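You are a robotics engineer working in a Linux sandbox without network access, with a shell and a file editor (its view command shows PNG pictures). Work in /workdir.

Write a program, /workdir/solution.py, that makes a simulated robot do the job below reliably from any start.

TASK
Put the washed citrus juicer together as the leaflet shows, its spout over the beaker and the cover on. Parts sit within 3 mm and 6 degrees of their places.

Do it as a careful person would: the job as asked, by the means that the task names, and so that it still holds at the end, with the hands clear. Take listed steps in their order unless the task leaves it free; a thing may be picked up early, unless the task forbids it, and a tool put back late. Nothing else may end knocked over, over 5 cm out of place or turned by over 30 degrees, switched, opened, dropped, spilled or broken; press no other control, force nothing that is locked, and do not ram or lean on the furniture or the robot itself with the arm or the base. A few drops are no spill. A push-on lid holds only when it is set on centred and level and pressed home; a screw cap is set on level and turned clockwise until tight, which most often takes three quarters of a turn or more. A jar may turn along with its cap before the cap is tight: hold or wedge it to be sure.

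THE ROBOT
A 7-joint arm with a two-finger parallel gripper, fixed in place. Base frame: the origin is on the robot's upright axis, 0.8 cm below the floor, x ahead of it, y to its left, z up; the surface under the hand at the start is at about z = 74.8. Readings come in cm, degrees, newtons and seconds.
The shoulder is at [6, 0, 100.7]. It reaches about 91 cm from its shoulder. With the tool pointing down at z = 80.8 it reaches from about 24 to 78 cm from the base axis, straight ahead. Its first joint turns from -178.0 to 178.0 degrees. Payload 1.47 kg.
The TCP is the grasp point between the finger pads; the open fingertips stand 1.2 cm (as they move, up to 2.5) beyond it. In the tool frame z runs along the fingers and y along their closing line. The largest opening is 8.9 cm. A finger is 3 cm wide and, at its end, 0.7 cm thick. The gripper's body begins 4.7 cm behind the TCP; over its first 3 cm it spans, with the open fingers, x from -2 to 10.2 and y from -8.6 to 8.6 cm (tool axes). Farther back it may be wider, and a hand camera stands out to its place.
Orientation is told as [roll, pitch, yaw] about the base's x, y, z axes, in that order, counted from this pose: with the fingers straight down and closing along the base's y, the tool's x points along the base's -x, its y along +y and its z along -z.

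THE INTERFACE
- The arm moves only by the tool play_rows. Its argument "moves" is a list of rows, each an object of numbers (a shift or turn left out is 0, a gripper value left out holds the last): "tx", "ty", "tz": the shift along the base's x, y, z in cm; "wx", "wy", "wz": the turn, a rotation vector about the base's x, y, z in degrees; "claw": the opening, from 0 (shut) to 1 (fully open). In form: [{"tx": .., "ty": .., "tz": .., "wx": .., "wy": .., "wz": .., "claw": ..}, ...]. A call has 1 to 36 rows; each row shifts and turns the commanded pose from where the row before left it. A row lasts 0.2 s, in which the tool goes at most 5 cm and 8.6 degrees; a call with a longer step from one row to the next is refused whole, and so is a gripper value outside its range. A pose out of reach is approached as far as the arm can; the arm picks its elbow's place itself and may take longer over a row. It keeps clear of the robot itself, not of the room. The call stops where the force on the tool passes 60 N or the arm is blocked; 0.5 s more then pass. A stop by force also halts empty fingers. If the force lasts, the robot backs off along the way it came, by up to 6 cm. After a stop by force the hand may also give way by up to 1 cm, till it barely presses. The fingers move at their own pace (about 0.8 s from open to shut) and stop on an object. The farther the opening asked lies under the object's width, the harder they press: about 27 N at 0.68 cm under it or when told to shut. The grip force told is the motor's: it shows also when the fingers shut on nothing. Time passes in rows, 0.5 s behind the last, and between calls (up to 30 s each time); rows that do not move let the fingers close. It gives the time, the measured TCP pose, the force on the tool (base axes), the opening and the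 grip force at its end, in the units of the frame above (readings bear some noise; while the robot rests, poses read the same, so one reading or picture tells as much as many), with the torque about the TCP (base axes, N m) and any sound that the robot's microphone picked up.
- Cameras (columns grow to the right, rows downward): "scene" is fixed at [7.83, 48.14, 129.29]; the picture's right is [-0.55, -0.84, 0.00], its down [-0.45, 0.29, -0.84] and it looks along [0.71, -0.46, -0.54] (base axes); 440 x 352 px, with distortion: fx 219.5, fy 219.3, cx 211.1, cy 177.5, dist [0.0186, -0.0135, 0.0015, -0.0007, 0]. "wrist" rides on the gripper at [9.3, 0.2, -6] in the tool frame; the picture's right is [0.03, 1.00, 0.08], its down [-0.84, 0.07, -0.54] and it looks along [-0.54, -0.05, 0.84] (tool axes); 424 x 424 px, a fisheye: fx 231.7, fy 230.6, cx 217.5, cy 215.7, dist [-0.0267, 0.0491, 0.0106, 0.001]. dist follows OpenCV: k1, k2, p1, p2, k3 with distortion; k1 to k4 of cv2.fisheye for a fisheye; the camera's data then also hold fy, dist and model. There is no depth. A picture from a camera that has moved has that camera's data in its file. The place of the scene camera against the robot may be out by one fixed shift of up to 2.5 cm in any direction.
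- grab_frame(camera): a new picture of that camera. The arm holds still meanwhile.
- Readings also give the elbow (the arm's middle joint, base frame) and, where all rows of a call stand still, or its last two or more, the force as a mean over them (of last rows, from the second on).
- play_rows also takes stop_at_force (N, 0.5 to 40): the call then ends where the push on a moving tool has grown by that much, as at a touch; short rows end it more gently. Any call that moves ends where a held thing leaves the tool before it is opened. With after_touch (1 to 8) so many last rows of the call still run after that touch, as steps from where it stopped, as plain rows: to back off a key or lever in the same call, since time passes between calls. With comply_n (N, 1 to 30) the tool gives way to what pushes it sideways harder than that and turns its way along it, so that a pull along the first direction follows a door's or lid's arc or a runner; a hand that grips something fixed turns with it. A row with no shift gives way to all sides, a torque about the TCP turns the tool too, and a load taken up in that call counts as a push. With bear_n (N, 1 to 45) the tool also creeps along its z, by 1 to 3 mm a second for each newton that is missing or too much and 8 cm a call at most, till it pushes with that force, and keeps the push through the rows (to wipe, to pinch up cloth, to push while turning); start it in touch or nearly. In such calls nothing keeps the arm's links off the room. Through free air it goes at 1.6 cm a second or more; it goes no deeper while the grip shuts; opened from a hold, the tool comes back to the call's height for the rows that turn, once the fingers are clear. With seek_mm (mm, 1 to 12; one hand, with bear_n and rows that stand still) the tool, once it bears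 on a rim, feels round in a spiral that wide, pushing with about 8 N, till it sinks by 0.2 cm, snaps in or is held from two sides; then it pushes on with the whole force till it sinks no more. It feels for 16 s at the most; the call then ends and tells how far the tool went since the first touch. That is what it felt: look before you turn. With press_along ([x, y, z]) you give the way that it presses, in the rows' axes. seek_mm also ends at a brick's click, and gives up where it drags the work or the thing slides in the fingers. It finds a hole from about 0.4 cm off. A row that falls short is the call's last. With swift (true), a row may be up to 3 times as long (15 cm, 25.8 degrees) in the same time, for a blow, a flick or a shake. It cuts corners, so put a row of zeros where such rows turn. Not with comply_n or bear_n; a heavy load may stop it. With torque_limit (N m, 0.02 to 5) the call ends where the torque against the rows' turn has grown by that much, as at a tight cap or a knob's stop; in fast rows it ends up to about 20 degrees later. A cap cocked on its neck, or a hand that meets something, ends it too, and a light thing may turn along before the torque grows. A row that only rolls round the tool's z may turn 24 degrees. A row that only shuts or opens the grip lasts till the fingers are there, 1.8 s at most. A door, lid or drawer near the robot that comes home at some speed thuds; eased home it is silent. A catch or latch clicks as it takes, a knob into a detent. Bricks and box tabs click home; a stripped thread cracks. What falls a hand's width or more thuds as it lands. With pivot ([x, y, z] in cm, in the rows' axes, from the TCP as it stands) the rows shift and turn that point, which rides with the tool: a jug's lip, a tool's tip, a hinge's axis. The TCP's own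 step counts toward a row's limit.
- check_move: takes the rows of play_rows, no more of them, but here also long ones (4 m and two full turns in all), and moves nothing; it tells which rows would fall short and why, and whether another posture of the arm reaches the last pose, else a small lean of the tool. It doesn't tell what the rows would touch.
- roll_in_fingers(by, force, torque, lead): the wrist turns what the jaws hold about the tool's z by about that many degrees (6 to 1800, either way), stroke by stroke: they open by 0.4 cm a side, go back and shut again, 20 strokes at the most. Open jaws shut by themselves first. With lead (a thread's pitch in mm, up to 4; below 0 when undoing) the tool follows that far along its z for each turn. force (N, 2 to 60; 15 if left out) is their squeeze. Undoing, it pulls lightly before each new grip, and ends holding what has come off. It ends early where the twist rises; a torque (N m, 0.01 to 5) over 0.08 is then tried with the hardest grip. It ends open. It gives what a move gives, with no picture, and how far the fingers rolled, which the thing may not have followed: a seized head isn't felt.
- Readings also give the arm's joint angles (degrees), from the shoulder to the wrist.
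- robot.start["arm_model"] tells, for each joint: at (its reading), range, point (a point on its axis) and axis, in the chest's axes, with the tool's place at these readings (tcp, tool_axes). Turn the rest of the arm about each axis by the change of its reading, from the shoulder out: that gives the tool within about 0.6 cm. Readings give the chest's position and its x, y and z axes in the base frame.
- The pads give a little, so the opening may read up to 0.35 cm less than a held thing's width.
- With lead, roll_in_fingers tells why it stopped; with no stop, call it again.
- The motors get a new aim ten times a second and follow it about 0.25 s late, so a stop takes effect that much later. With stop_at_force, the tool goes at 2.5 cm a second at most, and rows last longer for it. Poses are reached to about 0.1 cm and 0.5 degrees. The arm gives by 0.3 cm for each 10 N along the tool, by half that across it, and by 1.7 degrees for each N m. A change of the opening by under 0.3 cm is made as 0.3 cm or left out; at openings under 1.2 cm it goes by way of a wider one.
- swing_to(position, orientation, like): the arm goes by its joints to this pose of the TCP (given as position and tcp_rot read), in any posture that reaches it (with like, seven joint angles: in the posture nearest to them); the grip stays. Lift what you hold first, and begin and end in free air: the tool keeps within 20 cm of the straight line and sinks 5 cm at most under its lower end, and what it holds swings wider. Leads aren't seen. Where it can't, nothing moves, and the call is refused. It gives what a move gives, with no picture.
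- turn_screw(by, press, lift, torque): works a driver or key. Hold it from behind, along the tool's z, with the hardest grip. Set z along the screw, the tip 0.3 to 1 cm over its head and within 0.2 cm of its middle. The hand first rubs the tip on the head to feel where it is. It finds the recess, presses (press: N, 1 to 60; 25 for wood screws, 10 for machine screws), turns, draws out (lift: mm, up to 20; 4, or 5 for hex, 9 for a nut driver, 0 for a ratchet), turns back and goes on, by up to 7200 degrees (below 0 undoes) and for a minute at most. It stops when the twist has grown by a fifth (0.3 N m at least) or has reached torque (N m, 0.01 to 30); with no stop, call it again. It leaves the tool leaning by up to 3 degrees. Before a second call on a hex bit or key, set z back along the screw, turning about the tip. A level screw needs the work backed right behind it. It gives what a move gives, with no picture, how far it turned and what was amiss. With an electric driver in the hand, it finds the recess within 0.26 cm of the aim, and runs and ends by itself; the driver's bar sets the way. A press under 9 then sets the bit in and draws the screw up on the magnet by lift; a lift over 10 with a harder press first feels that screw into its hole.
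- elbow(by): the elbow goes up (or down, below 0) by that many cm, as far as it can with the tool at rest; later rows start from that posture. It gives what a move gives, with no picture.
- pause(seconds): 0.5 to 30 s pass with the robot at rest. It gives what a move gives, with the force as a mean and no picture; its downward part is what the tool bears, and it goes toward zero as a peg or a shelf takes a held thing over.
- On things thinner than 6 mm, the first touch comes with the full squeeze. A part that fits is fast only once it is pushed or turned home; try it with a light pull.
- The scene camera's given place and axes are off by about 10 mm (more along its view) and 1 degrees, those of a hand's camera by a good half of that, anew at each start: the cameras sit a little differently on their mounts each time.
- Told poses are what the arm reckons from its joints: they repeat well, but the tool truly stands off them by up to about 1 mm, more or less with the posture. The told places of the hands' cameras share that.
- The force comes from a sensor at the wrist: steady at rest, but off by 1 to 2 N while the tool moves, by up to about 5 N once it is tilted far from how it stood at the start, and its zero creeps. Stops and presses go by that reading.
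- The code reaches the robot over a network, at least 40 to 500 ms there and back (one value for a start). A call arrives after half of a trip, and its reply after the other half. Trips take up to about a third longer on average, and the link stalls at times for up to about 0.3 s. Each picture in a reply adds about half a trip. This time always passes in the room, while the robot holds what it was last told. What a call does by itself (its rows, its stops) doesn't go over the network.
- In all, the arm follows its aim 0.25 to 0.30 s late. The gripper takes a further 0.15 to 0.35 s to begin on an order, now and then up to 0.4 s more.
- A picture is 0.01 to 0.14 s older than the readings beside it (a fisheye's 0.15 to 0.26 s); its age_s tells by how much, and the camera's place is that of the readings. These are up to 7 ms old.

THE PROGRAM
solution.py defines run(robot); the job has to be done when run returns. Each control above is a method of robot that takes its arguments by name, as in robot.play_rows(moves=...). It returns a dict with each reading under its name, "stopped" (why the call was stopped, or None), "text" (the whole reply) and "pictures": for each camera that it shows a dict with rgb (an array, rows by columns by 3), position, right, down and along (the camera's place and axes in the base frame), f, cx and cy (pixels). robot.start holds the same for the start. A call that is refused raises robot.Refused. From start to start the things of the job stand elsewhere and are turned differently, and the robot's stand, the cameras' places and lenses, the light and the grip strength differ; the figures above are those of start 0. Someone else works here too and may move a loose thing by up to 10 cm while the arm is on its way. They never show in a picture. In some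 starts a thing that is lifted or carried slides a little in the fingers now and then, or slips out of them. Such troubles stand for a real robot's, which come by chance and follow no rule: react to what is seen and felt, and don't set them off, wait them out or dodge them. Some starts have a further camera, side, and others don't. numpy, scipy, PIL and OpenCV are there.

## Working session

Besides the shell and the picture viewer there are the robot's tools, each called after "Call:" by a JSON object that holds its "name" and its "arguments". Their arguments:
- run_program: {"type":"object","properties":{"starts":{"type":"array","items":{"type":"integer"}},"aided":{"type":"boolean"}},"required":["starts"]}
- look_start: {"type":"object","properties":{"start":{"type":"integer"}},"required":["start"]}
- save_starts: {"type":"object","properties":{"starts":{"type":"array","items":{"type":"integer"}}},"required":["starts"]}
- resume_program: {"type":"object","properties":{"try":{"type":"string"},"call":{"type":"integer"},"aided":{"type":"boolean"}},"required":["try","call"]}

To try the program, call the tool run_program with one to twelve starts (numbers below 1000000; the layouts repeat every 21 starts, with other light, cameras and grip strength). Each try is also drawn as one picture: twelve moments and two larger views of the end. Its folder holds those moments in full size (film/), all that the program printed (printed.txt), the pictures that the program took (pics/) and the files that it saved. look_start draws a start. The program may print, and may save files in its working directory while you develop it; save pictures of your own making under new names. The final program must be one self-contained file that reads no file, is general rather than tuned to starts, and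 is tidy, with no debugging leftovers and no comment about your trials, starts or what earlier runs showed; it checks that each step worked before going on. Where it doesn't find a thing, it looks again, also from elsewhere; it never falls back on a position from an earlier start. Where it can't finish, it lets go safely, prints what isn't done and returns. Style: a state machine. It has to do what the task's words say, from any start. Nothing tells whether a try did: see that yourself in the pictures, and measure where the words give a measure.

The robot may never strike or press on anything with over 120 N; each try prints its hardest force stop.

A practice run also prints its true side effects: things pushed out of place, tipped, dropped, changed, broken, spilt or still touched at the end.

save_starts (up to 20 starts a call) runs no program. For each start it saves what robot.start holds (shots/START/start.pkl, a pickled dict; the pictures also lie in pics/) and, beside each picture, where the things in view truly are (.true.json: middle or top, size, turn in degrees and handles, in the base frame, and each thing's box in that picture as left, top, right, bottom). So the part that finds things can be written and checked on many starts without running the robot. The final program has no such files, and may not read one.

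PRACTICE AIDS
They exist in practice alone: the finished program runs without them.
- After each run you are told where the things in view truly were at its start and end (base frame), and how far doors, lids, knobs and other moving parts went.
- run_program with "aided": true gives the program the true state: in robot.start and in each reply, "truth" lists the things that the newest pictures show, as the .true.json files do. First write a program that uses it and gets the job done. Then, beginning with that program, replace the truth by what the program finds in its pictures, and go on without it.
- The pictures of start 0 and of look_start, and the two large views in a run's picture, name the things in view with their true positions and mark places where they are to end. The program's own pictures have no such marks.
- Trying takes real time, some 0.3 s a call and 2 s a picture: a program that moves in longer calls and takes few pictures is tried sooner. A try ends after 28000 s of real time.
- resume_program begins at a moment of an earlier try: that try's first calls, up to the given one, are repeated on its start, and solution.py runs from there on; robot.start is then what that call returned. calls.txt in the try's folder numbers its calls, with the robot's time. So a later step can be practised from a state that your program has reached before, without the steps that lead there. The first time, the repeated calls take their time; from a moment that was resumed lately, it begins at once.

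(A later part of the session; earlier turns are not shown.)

```bash
cd /workdir && cat src/c_vision.py src/d_arm.py
```

```text
# ---------------------------------------------------------------------------------------------
# Vision
# ---------------------------------------------------------------------------------------------

def sample(image, pixels, outside=0.0):
    """The image's values at a two-dimensional array of pixel positions."""
    return cv2.remap(image, pixels.astype(np.float32), None, cv2.INTER_LINEAR,
                     borderMode=cv2.BORDER_CONSTANT, borderValue=outside)


class View:
    """A picture with its camera; `hand` is the gripper that the camera rides on, if any."""

    def __init__(self, picture, hand=None, mount=np.zeros(6)):
        self.rgb, self.hand = np.asarray(picture["rgb"], np.float32), hand
        self.focus = np.array([picture["f"], picture.get("fy", picture["f"])])
        self.centre = np.array([picture["cx"], picture["cy"]])
        self.fisheye = picture.get("model") == "fisheye"
        self.distortion = np.r_[picture.get("dist", ()), np.zeros(5)][:5]
        left, _, right = np.linalg.svd(np.c_[picture["right"], picture["down"], picture["along"]])
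        self.told = shift(*picture["position"])
        self.told[:3, :3] = left @ right
        self.set_mount(mount)

    def set_mount(self, mount):
        """Corrects the told place of a hand camera by a motion in the tool frame."""
        self.pose = self.told
        if self.hand:
            self.pose = self.hand.pose @ motion(mount) @ inv(self.hand.pose) @ self.told
        self.eye = origin(self.pose)

    def project(self, points):
        x, y, z = np.moveaxis((points - self.eye) @ self.pose[:3, :3], -1, 0)
        k, radius = self.distortion, np.hypot(x, y) + 1e-9
        if self.fisheye:
            angle = np.arctan2(radius, z)
            spread = angle * np.polyval([k[3], k[2], k[1], k[0], 1], np.minimum(angle, 1.4) ** 2)
        else:
            slope = radius / np.maximum(z, 0.1 * radius)
            spread = slope * np.polyval([k[4], k[1], k[0], 1], np.minimum(slope, 1.4) ** 2)
        return np.stack([x, y], -1) * (spread / radius)[..., None] * self.focus + self.centre

    @cached_property
    def usable(self):
        """1 where the picture shows the room or the hand, 0 at its border and black corners."""
        rows, columns = np.indices(self.rgb.shape[:2])
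        off_axis = norm((np.stack([columns, rows], -1) - self.centre) / self.focus, axis=-1)
        return np.pad((off_axis < (1.06 if self.fisheye else 2))[4:-4, 4:-4], 4).astype(np.float32)

    def beside(self, image, things=()):
        """The image, blank (NaN) where it is not usable or shows the hand or these things."""
        mask = self.usable.copy()
        for thing in [*things, self.hand] if self.hand else things:
            for solid in thing.shape.solids:
                rim = transform(thing.frame, solid.silhouette(thing.locate(self.eye))[0])
                if len(rim):
                    cv2.fillPoly(mask, [self.project(rim).astype(np.int32)], 0)
        return np.where(cv2.erode(mask, np.ones((7, 7))) > 0, image, np.float32("nan"))

    @cached_property
    def light(self):
        return self.rgb.mean(axis=2) + 20

    @cached_property
    def orange(self):
        return self.rgb[..., 0] - self.rgb[..., 2]

    def channel(self, tone):
        """An image in which things of that tone are higher than what surrounds them."""
        image = self.orange if tone in (ORANGE, HOLE) else self.light
        return -image if tone in (DARK, HOLE) else image

    def relative(self, tone, blur):
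        """As `channel`, but blurred and free of the exposure."""
        light = cv2.GaussianBlur(self.light, (0, 0), blur)
        if tone in (ORANGE, HOLE):
            return 0.5 * cv2.GaussianBlur(self.channel(tone), (0, 0), blur) / light
        return -np.log(light) if tone == DARK else np.log(light)

    def feature(self, tone):
        """As `relative`, with images of edges and of stripes for the tones that have no sign."""
        if tone not in (EITHER, STRIPED):
            return self.relative(tone, 0.8)
        edges = np.hypot(*np.gradient(self.relative(LIGHT, 0.7)))
        if tone == EITHER:
            return 0.4 * np.log(cv2.GaussianBlur(edges, (0, 0), 1) + 0.01)
        stripes = cv2.morphologyEx(edges, cv2.MORPH_CLOSE, np.ones((3, 3)))
        return 0.2 * cv2.GaussianBlur(np.log(stripes + 0.03), (0, 0), 3)


@dataclass
class Outline:
    """The visible edges of a thing in one view; points and normals in the shape's frame."""
    points: np.ndarray
    normals: np.ndarray
    tones: np.ndarray
    share: float            # how much of the whole outline this is


def outline(thing, view, others=(), aloft=False):
    """Leaves out what is hidden, and edges between pieces of the same tone.

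    A light thing is sure to be lighter than its surroundings only on the tray, not `aloft`.
    """
    frame = thing.frame
    eye = thing.locate(view.eye)
    pieces = [piece for piece in thing.shape.pieces if piece.tone]
    rims = [piece.silhouette(eye) for piece in pieces]
    points, normals = (np.vstack(column) for column in zip(*rims))
    counts = [len(rim[0]) for rim in rims]
    owners, tones = np.repeat(pieces, counts), np.repeat([piece.tone for piece in pieces], counts)
    outer = np.repeat([isinstance(piece, Solid) for piece in pieces], counts)
    beside = points + normals * 0.011 * norm(points - eye, axis=1, keepdims=True)
    keep, unsure = np.ones(len(points), bool), outer & (tones == LIGHT) & aloft
    for solid in thing.shape.solids:
        merged = outer & (tones == solid.tone) & solid.meets(eye, beside)[0]
        keep &= ~(solid.meets(eye, points, -0.03)[1] | merged) | (owners == solid)
    whole = max(keep.sum(), 1)
    if keep.any():
        keep &= sample(view.usable, view.project(transform(frame, points))[None])[0] > 0.99
    sight = unit(thing.middle - view.eye)
    in_line = [other for other in others
               if norm(np.cross(other.middle - view.eye, sight)) < other.size + 2 * thing.size]
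    for other in in_line + ([view.hand] if view.hand and thing.shape is not view.hand.shape else []):
        into = inv(other.frame) @ frame
        for solid in other.shape.solids:
            hit, hidden = solid.meets(transform(into, eye), transform(into, points), 0.12)
            alike = hit & outer & (tones == solid.tone)
            unsure |= alike
            keep &= ~(hidden | alike & (other is view.hand))
    tones = np.where(unsure, EITHER, tones)
    return Outline(points[keep], normals[keep], tones[keep], keep.sum() / whole)


class Edges:
    """The edges of a view that lie within `window` pixels of an outline."""

    def __init__(self, thing, view, line, window):
        self.view, self.points = view, line.points
        pixels = view.project(transform(thing.frame, line.points))
        self.normals = unit(view.project(transform(thing.frame, line.points + 0.02 * line.normals))
                            - pixels)
        steps = span(window + 1, 0.25)
        across = pixels[:, None] + self.normals[:, None] * steps[:, None]
        along = (self.normals[:, ::-1] * [1, -1])[:, None]

        def falling(image, rows):
            strips = [sample(image, (across + k * along)[rows]) for k in span(1.5, 0.75)]
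            return -4 * gaussian_filter1d(np.mean(strips, 0), 2.4, axis=1, order=1, mode="nearest")

        slope = np.zeros(across.shape[:2])
        for tone in set(line.tones):
            rows = line.tones == tone
            slope[rows] = falling(view.channel(tone), rows)
            if tone == EITHER:
                slope[rows] = np.hypot(slope[rows], 0.6 * falling(view.orange, rows))
        best = (slope * np.exp(-0.5 * (steps / window) ** 2))[:, 3:-3].argmax(axis=1) + 3
        before, peak, after = (slope[np.arange(len(best)), best + k] for k in (-1, 0, 1))
        bend = np.minimum(before - 2 * peak + after, -1e-6)
        self.offsets = steps[best] + np.clip((before - after) / (8 * bend), -1, 1)
        self.pixels = pixels + self.normals * self.offsets[:, None]
        self.contrast = peak / sample(view.light, self.pixels[None], 255)[0]
        self.strength = np.clip((self.contrast - 0.012) / 0.035, 0, 1)
        self.nearness = np.exp(-(self.offsets / 1.5) ** 4)
        self.leverage = np.clip(abs(np.cross(line.points, line.normals)[:, 2]) - 0.45, 0, 1)

    def misfit(self, frame):
        return ((self.view.project(transform(frame, self.points)) - self.pixels) * self.normals).sum(1)


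def find_edges(thing, views, window, others=(), aloft=False):
    lines = [(view, outline(thing, view, others, aloft)) for view in views]
    return [Edges(thing, view, line, window) for view, line in lines if len(line.points) > 5]


def support(thing, views, others=(), aloft=False):
    """How well the pictures bear out that the thing is there, from 0 to 1."""
    found = find_edges(thing, views, 3, others, aloft)
    agreeing = sum(edges.strength @ edges.nearness for edges in found)
    return agreeing / (sum(len(edges.points) for edges in found) + 10)


def turn_evidence(thing, views, others=(), aloft=False):
    """Edges met less edges missed, among those that move when it turns about its upright."""
    return sum((np.tanh(edges.contrast / 0.1) * edges.nearness - 0.2) @ edges.leverage
               for edges in find_edges(thing, views, 2, others, aloft))


def best_turn(thing, views, others=(), aloft=False):
    """The thing, turned about its upright so that its spout or ribs match best."""
    trials = [thing.at(thing.pose @ turn(Z * angle)) for angle in range(0, thing.shape.period, 3)]
    return max(trials, key=lambda trial: turn_evidence(trial, views, others, aloft), default=thing)


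def refine(values, spread, measure, windows):
    """Robust Gauss-Newton steps on values expected within `spread` of zero; 0 holds one fixed.

    measure(values, window) gives the edges' strengths and a function for their misfit.
    """
    free = np.flatnonzero(spread)
    prior = np.diag(1 / np.asarray(spread, float)[free] ** 2)
    for window in windows:
        strength, misfit = measure(values, window)
        if len(strength) < 10 or not len(free):
            break
        error = misfit(values)
        slopes = np.array([misfit(values + 1e-3 * np.eye(len(values))[i]) - error for i in free]) / 1e-3
        weighted = slopes * strength / (1 + (error / (0.3 * window)) ** 2)
        values[free] -= np.linalg.solve(weighted @ slopes.T + prior,
                                        weighted @ error + prior @ values[free])
    return values


def fit(thing, views, spread, others=(), aloft=False, axes=None, windows=(5, 3, 2, 2)):
    """Moves the thing onto its edges, by about `spread` (shifts, turns) along and about `axes`."""
    axes = shift(*origin(thing.pose)) if axes is None else axes
    if spread[5] and sum(edges.leverage.sum() for edges in find_edges(thing, views, 2, others)) < 12:
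        spread = [*spread[:5], 0]

    def moved(values):
        return thing.at(axes @ motion(values) @ inv(axes) @ thing.pose)

    def measure(values, window):
        found = find_edges(moved(values), views, window, others, aloft)
        return (np.concatenate([[]] + [edges.strength for edges in found]),
                lambda trial: np.concatenate([edges.misfit(moved(trial).frame) for edges in found]))

    return moved(refine(np.zeros(6), spread, measure, windows))


def calibrate(motor, views, mount, windows):
    """Fits the motor's pose and size and the camera's mount, with the fingers as a gauge."""
    def changed(values):
        for view in views:
            view.set_mount(values[:6])
        return Thing(motor.shape, motor.pose @ motion(values[6:12]), motor.scale + values[12])

    def measure(values, window):
        found = find_edges(changed(values), views, window)
        fingers = [edges for view in views for edges in find_edges(view.hand, [view], window)]

        def misfit(trial):
            frame = changed(trial).frame
            return np.concatenate([edges.misfit(frame) for edges in found]
                                  + [edges.misfit(edges.view.hand.pose) for edges in fingers])
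        return np.concatenate([[]] + [edges.strength for edges in found + fingers]), misfit

    spread = [0.6] * 6 + [2, 2, 2, 0, 0, 10, 0.05]
    values = refine(np.r_[mount, np.zeros(7)], spread, measure, windows)
    return changed(values), values[:6]


def scan(thing, views, poses, shifts, step, others=(), aloft=False):
    """The best match among the given poses, each tried with all the shifts (`step` apart)."""
    images, best, best_score = {}, thing, -np.inf
    for pose in poses:
        trial, total, count = thing.at(pose), np.zeros(len(shifts)), 10
        for view in views:
            line = outline(trial, view, others, aloft)
            thin = slice(None, None, 1 + len(line.points) // 120)
            points, tones = transform(trial.frame, line.points[thin]), line.tones[thin]
            gap = max(1.0, 0.6 * step * view.focus[0] / norm(thing.middle - view.eye))
            out = gap * unit(view.project(points + 0.02 * line.normals[thin] @ pose[:3, :3].T)
                             - view.project(points))
            for tone in set(tones):
                if (view, tone) not in images:
                    images[view, tone] = view.relative(tone, 0.6 * gap)
                rows, image = tones == tone, images[view, tone]
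                pixels = view.project(points[rows] + shifts[:, None])
                drop = np.nan_to_num(sample(image, pixels - out[rows], np.nan)
                                     - sample(image, pixels + out[rows], np.nan))
                total += np.tanh((abs(drop) - 0.04 if tone == EITHER else drop) / 0.25).sum(axis=1)
            count += len(points)
        if total.max() / count > best_score:
            best, best_score = thing.at(shift(*shifts[total.argmax()]) @ pose), total.max() / count
    return best


def ring_peaks(thing, views, reach, cell, allowed, others=()):
    """The likeliest places of an upright thing within `reach` of where it is thought to be."""
    tone, *slices = thing.shape.rings
    slices = np.array(slices) * thing.scale
    border = int(slices[:, 2].max() / cell) + 2
    steps = span(reach + border * cell, cell)
    plane = origin(thing.pose) + steps[:, None, None] * X + steps[:, None] * Y

    def shifted(array, offset=(0, 0)):
        i, j = border + np.round(np.asarray(offset[:2]) / cell).astype(int)
        return array[i:i + len(steps) - 2 * border, j:j + len(steps) - 2 * border]

    places = shifted(plane)
    total, weight = np.zeros(places.shape[:2]), np.full(places.shape[:2], 8.0)
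    for view in views:
        image = view.beside(view.feature(tone), others)
        maps = [sample(image, view.project(plane + Z * z), np.nan) for z in slices[:, 0]]
        height = view.eye[2] - thing.foot
        for way in map(direction, np.arange(0, 360, 22.5)):
            ahead = ((places - view.eye) @ way).astype(np.float32)
            shadows = [(ahead + np.float32((inner + outer) / 2)) * np.float32(height / (height - z))
                       for z, inner, outer in slices]
            longest = np.max(shadows, axis=0)
            for (_, inner, outer), level, shadow in zip(slices, maps, shadows):
                drop = shifted(level, way * inner) - shifted(level, way * outer)
                on_outline = (shadow > longest - 0.4) & np.isfinite(drop)
                total += np.where(on_outline, np.tanh(drop / 0.35), 0)
                weight += on_outline
    score = np.where(allowed(places), total / weight, 0)
    peaks = (score == maximum_filter(score, int(3 / cell))) & (score > 0.08)
    return places[peaks][np.argsort(-score[peaks])]


def home_in(thing, views, reach, step, others=(), turns=(0,), rise=0.1, aloft=False):
    """Scans about a thing's rough place, at these turns about the upright, and fits it."""
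    poses = [about(origin(thing.pose), turn(Z * angle)) @ thing.pose for angle in turns]
    shifts = box(span(reach, step), span(reach, step), [0])
    thing = scan(thing, views, poses, shifts, step, others, aloft)
    return fit(thing, views, [1, 1, rise, 0, 0, 10 if len(turns) > 1 else 0], others, aloft)


def search_tray(views, contents, table):
    """The rim of the tray that holds these things: the innermost dark rectangle round them."""
    middle = np.r_[np.mean([origin(thing.pose) for thing in contents], axis=0)[:2], table]
    depths, along = np.arange(4, 26, 0.2), span(9, 1)
    images = [view.beside(view.relative(DARK, 1), contents) for view in views]

    def side(angle):
        way = direction(angle)
        points = (middle + Z * TRAY_RIM / 2 + depths[:, None, None] * way
                  + along[:, None] * direction(angle + 90))
        level = np.hstack([sample(image, view.project(points), np.nan)
                           for view, image in zip(views, images)])
        drop = np.tanh((level[:-4] - level[4:]) / 0.12)
        score = np.nansum(drop, axis=1) / (np.isfinite(drop).sum(axis=1) + 4)
        score[depths[2:-2] < max((origin(thing.pose) - middle) @ way + 0.8 * thing.shape.girth
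                                 for thing in contents)] = 0
        peaks = (score == maximum_filter(score, 9)) & (score >= 0.45 * score.max())
        return score.max(), depths[2 + peaks.argmax()]

    scores, distances = np.transpose([side(angle) for angle in range(360)])
    angle = scores.reshape(4, 90).sum(axis=0).argmax()
    ahead, behind = distances[angle::90].reshape(2, 2)
    pose, half = shift(*middle) @ turn(Z * angle) @ shift(*(ahead - behind) / 2), (ahead + behind) / 2

    def changed(values):
        return Thing(tray_shape(*half + values[6:]), pose @ motion(values))

    def measure(values, window):
        found = find_edges(changed(values), views, window, contents)

        def misfit(trial):
            frame = pose @ motion(trial) @ np.diag([*(half + trial[6:]) / (half + values[6:]), 1, 1])
            return np.concatenate([edges.misfit(frame) for edges in found])
        return np.concatenate([[]] + [edges.strength for edges in found]), misfit

    values = refine(np.zeros(8), [1, 1, 0, 0, 0, 3, 1, 1], measure, (6, 4, 2))
    return Thing(rim_shape(*half + values[6:]), pose @ motion(values))


def rough_mount(views):
    """The shift of the camera on its mount that brings the fingers to where they are seen."""
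    found = []
    for view in views:
        shifts = box(*[span(1.8, 0.2)] * 3) @ view.hand.pose[:3, :3].T
        seen = scan(view.hand, [view], [view.hand.pose], shifts, 0.2)
        found.append(origin(inv(seen.pose) @ view.hand.pose))
    return np.r_[np.median(found, axis=0), 0, 0, 0]


# ---------------------------------------------------------------------------------------------
# The arm
# ---------------------------------------------------------------------------------------------

class Trouble(Exception):
    """A step did not go as planned."""


def told_pose(reply):
    pose = shift(*reply["position"])
    pose[:3, :3] = Rotation.from_euler("xyz", reply["tcp_rot"], degrees=True).as_matrix()
    return pose @ turn(Y * 180)


class Kinematics:
    """Which poses the arm reaches, and in which posture."""

    def __init__(self, start):
        model = start["arm_model"]
        chest = shift(*start["chest position"])
        chest[:3, :3] = np.transpose(start["chest axes"])
        self.rest, self.limits, self.tool = np.array(model["at"]), np.array(model["range"]), told_pose(start)
        self.points = transform(chest, model["point"])
        self.axes = unit(np.array(model["axis"]) @ chest[:3, :3].T)
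        self.shoulder = self.points[0]

    def outward(self, point):
        return (point - self.shoulder) * [1, 1, 0]

    def forward(self, joints):
        """The tool's pose, and a point on each joint's axis with that axis."""
        turns = Rotation.from_rotvec(self.axes * (joints - self.rest)[:, None], degrees=True)
        link, points, axes = np.eye(4), [], []
        for point, axis, matrix in zip(self.points, self.axes, turns.as_matrix()):
            points.append(transform(link, point))
            axes.append(link[:3, :3] @ axis)
            link[:3, :3] = link[:3, :3] @ matrix
            link[:3, 3] = points[-1] - link[:3, :3] @ point
        return link @ self.tool, np.array(points), np.array(axes)

    def solve(self, pose, joints, fixed):
        """The joints for a pose, starting from the given ones and keeping one fixed; or None."""
        joints, free = np.array(joints, float), np.arange(7) != fixed
        for _ in range(25):
            tool, points, axes = self.forward(joints)
            twist = np.radians(rotation_vector(pose @ inv(tool)))
            error = np.r_[origin(pose) - origin(tool), 30 * twist]
            if norm(error) < 0.05:
                return wrap(joints)
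            slopes = np.c_[np.cross(axes, origin(tool) - points), 30 * axes][free]
            step = np.degrees(np.linalg.solve(slopes @ slopes.T + 0.5 * np.eye(6), slopes @ error))
            joints[free] += step * min(1, 25 / abs(step).max())
        return None

    def elbow_up(self, pose, bend=35):
        """The joints for a pose with the elbow up and bent by at least `bend`; or None."""
        azimuth = bearing(self.outward(origin(pose)))
        joints = self.solve(pose, [azimuth, 25, 0, 95, 0, 70, azimuth - bearing(pose[:3, 0])], 2)
        return None if joints is None or joints[3] < bend else joints

    def posture(self, pose, bend=35):
        """As `elbow_up`, but with the elbow aside where the wrist would pass its limit."""
        joints = self.elbow_up(pose, bend)
        if joints is None or abs(joints[6]) < self.limits[6, 1] - 1:
            return joints
        joints[6] = np.sign(joints[6]) * (self.limits[6, 1] - 4)
        asides = [self.solve(pose, joints + [-swivel, 0, swivel, 0, 0, 0, 0], 6) for swivel in (60, -60)]
        return min((aside for aside in asides if aside is not None
                    and np.all((aside > self.limits[:, 0]) & (aside < self.limits[:, 1]))),
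                   key=lambda aside: norm(aside - joints), default=None)

    def drawn_in(self, pose):
        """The pose, moved toward the shoulder as far as is needed to reach it."""
        inward = -unit(self.outward(origin(pose)))
        for distance in np.arange(0, 45):
            if self.elbow_up(shift(*inward * distance) @ pose) is not None:
                return shift(*inward * distance) @ pose
        raise Trouble("a pose is out of reach")


class Arm:
    """Moves the tool, and keeps the newest readings and the commanded pose (`aim`)."""

    def __init__(self, robot):
        self.robot, self.kinematics = robot, Kinematics(robot.start)
        self.note(robot.start)

    def note(self, reply, aim=None):
        """Keeps a reply's readings; tells whether its call ran to the end."""
        self.pose, self.opening = told_pose(reply), reply["grip_width"]
        self.joints, self.squeeze = np.array(reply["joint angles"]), reply["gripper_force"]
        arrived = not reply.get("stopped") and "out of reach" not in reply.get("text", "")
        self.aim = aim if arrived and aim is not None else self.pose
        if arrived and aim is not None: trace("         off", origin(self.pose) - origin(aim), rotation_vector(self.pose @ inv(aim)))  # DEV
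        return arrived

    @property
    def hand(self):
        return Thing(hand_shape(round(self.opening, 2)), self.pose)

    def move(self, *poses, stride=3.0, **options):
        """Goes through the poses in straight lines; tells whether it came to the end."""
        rows = []
        for start, end in zip((self.aim,) + poses, poses):
            change = np.r_[origin(end) - origin(start), rotation_vector(end @ inv(start))]
            count = 1 + int(max(norm(change[:3]) / stride, norm(change[3:]) / 6))
            row = dict(zip(("tx", "ty", "tz", "wx", "wy", "wz"), (change / count).tolist()))
            rows += [row] * count
        rows.append({"tz": 0.0})
        return all(self.note(self.robot.play_rows(moves=rows[i:i + 36], **options), poses[-1])
                   for i in range(0, len(rows), 36))

    def feel(self, *poses, stride=0.5, force=4.0):
        """As `move`, but slowly, and stopping at a touch."""
        return self.move(*poses, stride=stride, stop_at_force=force)

    def seek(self, force=3.0, reach=0.4):
        """Bears down lightly and feels round for the place where the load sinks in."""
        self.note(self.robot.play_rows(moves=[{"tz": 0.0}] * 3, bear_n=force, seek_mm=10 * reach,
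                                       press_along=[0, 0, -1]))

    def swing(self, pose, joints):
        """Goes by the joints; tells whether it arrived."""
        angles = Rotation.from_matrix((pose @ turn(Y * 180))[:3, :3]).as_euler("xyz", degrees=True)
        reply = self.robot.swing_to(position=origin(pose).tolist(), orientation=angles.tolist(),
                                    like=joints.tolist())
        return self.note(reply, pose)

    def open_to(self, opening):
        claw = float(np.clip(opening / FULL_OPENING, 0, 1))
        self.note(self.robot.play_rows(moves=[{"claw": claw}]), self.aim)

    def picture(self):
        self.note(self.robot.pause(seconds=0.5), self.aim)
        return self.robot.grab_frame(camera="wrist")["pictures"]["wrist"]
```

```bash
cd /workdir && cat src/e_bench.py
```

```text
# ---------------------------------------------------------------------------------------------
# The bench: what stands where, and how the hand gets about over it
# ---------------------------------------------------------------------------------------------

HEADROOM = 3.0              # between the highest thing and whatever travels over it
SQUARE = ("drip pan", "drip grid")


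class Bench:
    def __init__(self, arm, start):
        self.arm, self.kinematics = arm, arm.kinematics
        self.things = {}                    # by name; a part that is lost or held is not here
        self.sightings = {}                 # the views that show a loose part at its place
        self.seated = []                    # the names of the parts that are on the motor
        self.trays = []
        self.load = None                    # what the fingers hold, in the tool frame
        self.explored = self.kinematics.shoulder[None]
        self.mount = np.zeros(6)
        self.camera = transform(inv(arm.pose), start["pictures"]["wrist"]["position"])
        self.fixed_cameras = [np.array(picture["position"])
                              for name, picture in start["pictures"].items() if name != "wrist"]

    @property
    def motor(self):
        return self.things["motor"]

    @property
    def juicer(self):
        return self.motor.joined([self.things[name] for name in self.seated])

    @property
    def table(self):
        return self.motor.pose[2, 3]

    @property
    def held(self):
        return self.load.at(self.arm.pose @ self.load.pose)

    def others(self, *names):
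        """All that stands on the table, but for the named things."""
        return [thing for name, thing in self.things.items() if name not in names] + self.trays

    def floor(self, point):
        """The height of the tray or the table under a point."""
        return self.table + TRAY_FLOOR * any(
            np.all(abs(tray.locate(point)[:2]) < tray.shape.corners.max(axis=0)[:2])
            for tray in self.trays)

    def move_juicer(self, pose):
        """Notes the motor's new pose; the parts on it go along."""
        change = pose @ inv(self.motor.pose)
        for name in ["motor"] + self.seated:
            self.things[name] = self.things[name].at(change @ self.things[name].pose)

    # Getting about

    def underside(self, pose):
        """The height of the lowest point of the hand and its load."""
        points = hand_points(2.0)
        if self.load:
            points = np.vstack([points, self.load.corners])
        return transform(pose, points)[:, 2].min()

    def ascent(self, pose, headroom=HEADROOM):
        """The way up from a pose until all is cleared; it bends inward where the reach ends."""
        top = max((thing.top for thing in self.things.values()), default=0)
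        rise = max(0, top + headroom - self.underside(pose))
        return [self.kinematics.drawn_in(shift(z=height) @ pose)
                for height in np.linspace(0, rise, 2 + int(rise / 2.5))[1:]]

    def rise(self, headroom=HEADROOM):
        way = self.ascent(self.arm.aim, headroom)
        if way[-1][2, 3] > self.arm.aim[2, 3] + 0.3 and not self.arm.move(*way):
            raise Trouble("the hand was stopped on its way up")

    def travel(self, pose):
        """Goes up, and across to where the way down to the pose begins."""
        for headroom in (HEADROOM, HEADROOM + 6):
            self.rise(headroom)
            goal = self.ascent(pose, headroom)[-1]
            joints = self.kinematics.posture(goal)
            if joints is None:
                raise Trouble("no posture of the arm suits")
            heights = [self.underside(self.kinematics.forward(between)[0])
                       for between in np.linspace(self.arm.joints, joints, 12)]
            if min(heights) > min(heights[0], heights[-1]) - HEADROOM / 2:
                break
        if not self.arm.swing(goal, joints):
            raise Trouble("the hand was stopped on its way across")

    def descend(self, pose):
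        """Goes down to a pose, stopping at a touch; tells whether it arrived."""
        way = [stop for stop in self.ascent(pose)[::-1] if stop[2, 3] < self.arm.aim[2, 3] - 1]
        return self.arm.feel(*way, pose)

    def tightness(self, pose, width, name):
        """How close the hand comes to other things at this pose, and its best opening there."""
        def at(opening):
            points = transform(pose, np.vstack([hand_points(opening), hand_points(round(width, 1))]))
            rooms = {other: other.distance(points) for other in self.others(name)}
            if any(room < -0.15 and other not in self.trays for other, room in rooms.items()):
                return np.inf
            room = min(rooms.values())
            return 4 * max(1.2 - room, 0) + 100 * max(0.25 - room, 0) + 3 / (opening - width)

        openings = {min(round(width + spare, 1), FULL_OPENING) for spare in (1, 1.4, 2)}
        return min((at(opening), opening) for opening in openings)

    def strain(self, pose, thing, name):
        """How hard it is for the arm to lift a thing straight off, or lower it to, this pose."""
        tops = [other.top for other in self.others(name)
                if norm((other.middle - thing.middle)[:2]) < other.size + thing.size + 3]
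        above = shift(z=max(tops + [thing.foot + 1.5]) + 1.5 - thing.foot) @ pose
        postures = [self.kinematics.posture(end) for end in (pose, above)]
        if any(joints is None for joints in postures):
            return np.inf
        _, _, _, elbow, _, wrist, roll = abs(np.transpose(postures))
        sides = ConvexHull(self.explored[:, :2]).equations
        overhang = (transform(pose, hand_points(5.0))[:, :2] @ sides[:, :2].T + sides[:, 2]).max()
        forearm = transform(above, Z * np.arange(-30, 0, 5)[:, None])
        to_camera = min((norm(forearm - eye, axis=1).min() for eye in self.fixed_cameras), default=99)
        return np.maximum([0.3 * overhang, 0.5 * (16 - to_camera), 0.2 * (25 - wrist.min()),
                           0.05 * (55 - elbow.min()), 3 * (44 - elbow.min()),
                           0.002 * roll.max(), 0.06 * (roll.max() - 135)], 0).sum()

    # Looking

    def look(self):
        picture = self.arm.picture()
        return View(picture, self.arm.hand, self.mount)

    def look_at(self, point, side, tilt, distance):
        """A view of the point, with the camera turned by `side` from the far side of the hand."""
        heading = bearing(self.kinematics.outward(point)) + side
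        sight = self.camera + distance * unit(np.array([-0.45, 0, 0.9]))
        self.travel(shift(*point) @ tool_axes(heading, tilt) @ shift(*-sight))
        return self.look()

    def look_down_on(self, thing):
        """A view from straight above, a little toward the side of the spout."""
        return self.look_at(transform(thing.frame, (0, -4, 1)), 0, 27, 25)

    def look_over(self, point, variation=0):
        """Three views of the place about a point, with the hand kept on the motor's side."""
        outward = self.kinematics.outward
        side = 1 if np.cross(outward(point), outward(self.motor.middle))[2] > 0 else -1
        return [self.look_at(np.r_[point[:2], self.table + 2], side * (angle - variation), tilt, far)
                for angle, tilt, far in ((130, 0, 35), (70, 5, 33), (0, 32, 33))]

    def search_motor(self, view, table):
        """The best match for the motor in one view, with its support."""
        def in_reach(places):
            distance = norm(self.kinematics.outward(places), axis=-1)
            return (distance > 25) & (distance < 82)

        motor = Thing(SHAPES["motor"], shift(self.kinematics.shoulder[0] + 25, 0, table), 1.03)
        found = [home_in(motor.at(shift(*peak)), [view], 1.5, 0.5, turns=range(0, 360, 15), rise=2)
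                 for peak in ring_peaks(motor, [view], 75, 0.7, in_reach)[:4]]
        return max(((support(thing, [view]), thing) for thing in found), key=first, default=(0, None))

    def search(self, name, views, middle):
        """Looks for a loose part that stands upright about a place, and notes it if it is there."""
        shape, others = SHAPES[name], self.others()
        sought = Thing(shape, shift(*middle[:2], self.table + TRAY_FLOOR), self.motor.scale)

        def vacant(places):
            return np.all([norm((places - origin(other.pose))[..., :2], axis=-1)
                           > other.shape.girth + shape.girth - 1 for other in self.things.values()], 0)

        def settled(peak):
            turns = np.arange(0, shape.period, 7.5) if name in SQUARE else (0,)
            thing = home_in(sought.at(shift(*peak)), views, 3.6 if name in SQUARE else 1.2, 0.2,
                            others, turns, rise=0.2)
            floor = self.floor(origin(thing.pose)) if self.trays else sought.foot
            return fit(thing.at(shift(z=floor - thing.foot) @ thing.pose), views,
                       [1, 1, 0, 0, 0, 0], others)

        peaks = ring_peaks(sought, views, 26, 0.3, vacant, others)
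        for batch in (peaks[:3], peaks[3:7]):
            found = [(support(thing, views, others), thing) for thing in map(settled, batch)]
            score, thing = max(found, key=first, default=(0, None))
            trace("search", name, np.round([f[0] for f in found], 2), thing=(name, thing))  # DEV
            if score > shape.proof:
                self.things[name] = thing if name in SQUARE else best_turn(thing, views, others)
                self.sightings[name] = list(views)
                return

    def forget_moved(self, views):
        """Forgets the loose parts that these views should show and do not; tells if there are any."""
        moved = []
        for name in set(self.things) - {"motor", *self.seated}:
            thing, others = self.things[name], self.others(name)
            clear = [view for view in views if norm(thing.middle - view.eye) < 42
                     and outline(thing, view, others).share > 0.8]
            seen = fit(thing, clear, [0.3, 0.3, 0, 0, 0, 0], others)
            if clear and support(seen, clear, others) < 0.6 * thing.shape.check:
                trace("moved", name, round(support(seen, clear, others), 2), thing=(name, seen))  # DEV
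                moved.append(self.things.pop(name))
        return bool(moved)

    def track_part(self, name, view):
        """Refines the pose of a loose part with a new view; forgets the part if it has gone."""
        thing, others = self.things.pop(name), self.others()
        seen = fit(thing, [view], [0.5, 0.5, 0, 0, 0, 3 * (name in SQUARE)], others)
        views = self.sightings[name] + [view]
        if thing.shape.period and name not in SQUARE:
            seen = fit(best_turn(seen, views, others), views, [0, 0, 0, 0, 0, 3], others, axes=seen.pose)
            seen = fit(seen, [view], [0.3, 0.3, 0, 0, 0, 0], others)
        score = max(support(seen, [view], others, aloft) for aloft in (False, True))
        trace("track", name, round(score, 2), origin(seen.pose) - origin(thing.pose), thing=(name, seen))  # DEV
        if score < thing.shape.check:
            raise Trouble(f"the {name} is not where it was")
        self.things[name], self.sightings[name] = seen, views

    def track_juicer(self, view, *in_front):
        """Refines the juicer's pose with a new view; tells whether it still stands there."""
        juicer, others = self.juicer, self.others("motor", *self.seated) + list(in_front)
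        if len(outline(juicer, view, others).points) < 100:
            return True
        seen = fit(juicer, [view], [0.5, 0.5, 0, 0, 0, 3], others, aloft=True)
        trace("juicer", round(support(seen, [view], others, True), 2), origin(seen.pose) - origin(juicer.pose), thing=("motor", seen))  # DEV
        if support(seen, [view], others, aloft=True) < juicer.shape.check:
            return False
        pushed = norm(seen.corners - juicer.corners, axis=1).max() > 0.4
        self.move_juicer(seen.pose if pushed else halfway(juicer.pose, seen.pose))
        return True

    def track_load(self, view):
        """Follows the load as it slides or tips in the fingers; tells whether it is seen there."""
        held, others = self.held, self.others()
        pads = self.arm.pose @ shift(z=fingertip(self.arm.opening) - 0.5)
        slides = box(span(0.9, 0.15), [0], span(1.8, 0.15)) @ pads[:3, :3].T

        def slid(tips, spread):
            poses = [pads @ turn(Y * tip) @ inv(pads) @ held.pose for tip in tips]
            return fit(scan(held, [view], poses, slides, 0.15, others, aloft=True),
                       [view], spread, others, aloft=True, axes=pads)

        guesses = [(0.0, fit(held, [view], [0.3, 0.3, 0, 0, 0, 0], others, aloft=True)),
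                   (0.05, slid([0], [0.5, 0.2, 0.5, 0, 0, 0])),
                   (0.1, slid(span(24, 3), [0.5, 0.2, 0.5, 2, 5, 2]))]
        score, seen = max(((support(guess, [view], others, aloft=True) - doubt, guess)
                           for doubt, guess in guesses), key=first)
        trace("load", np.round([support(g, [view], others, True) for _, g in guesses], 2), origin(seen.pose) - origin(held.pose), thing=(None, seen))  # DEV
        if score < 0.7 * held.shape.check:
            return False
        self.load = seen.at(inv(self.arm.pose) @ seen.pose)
        return True
```

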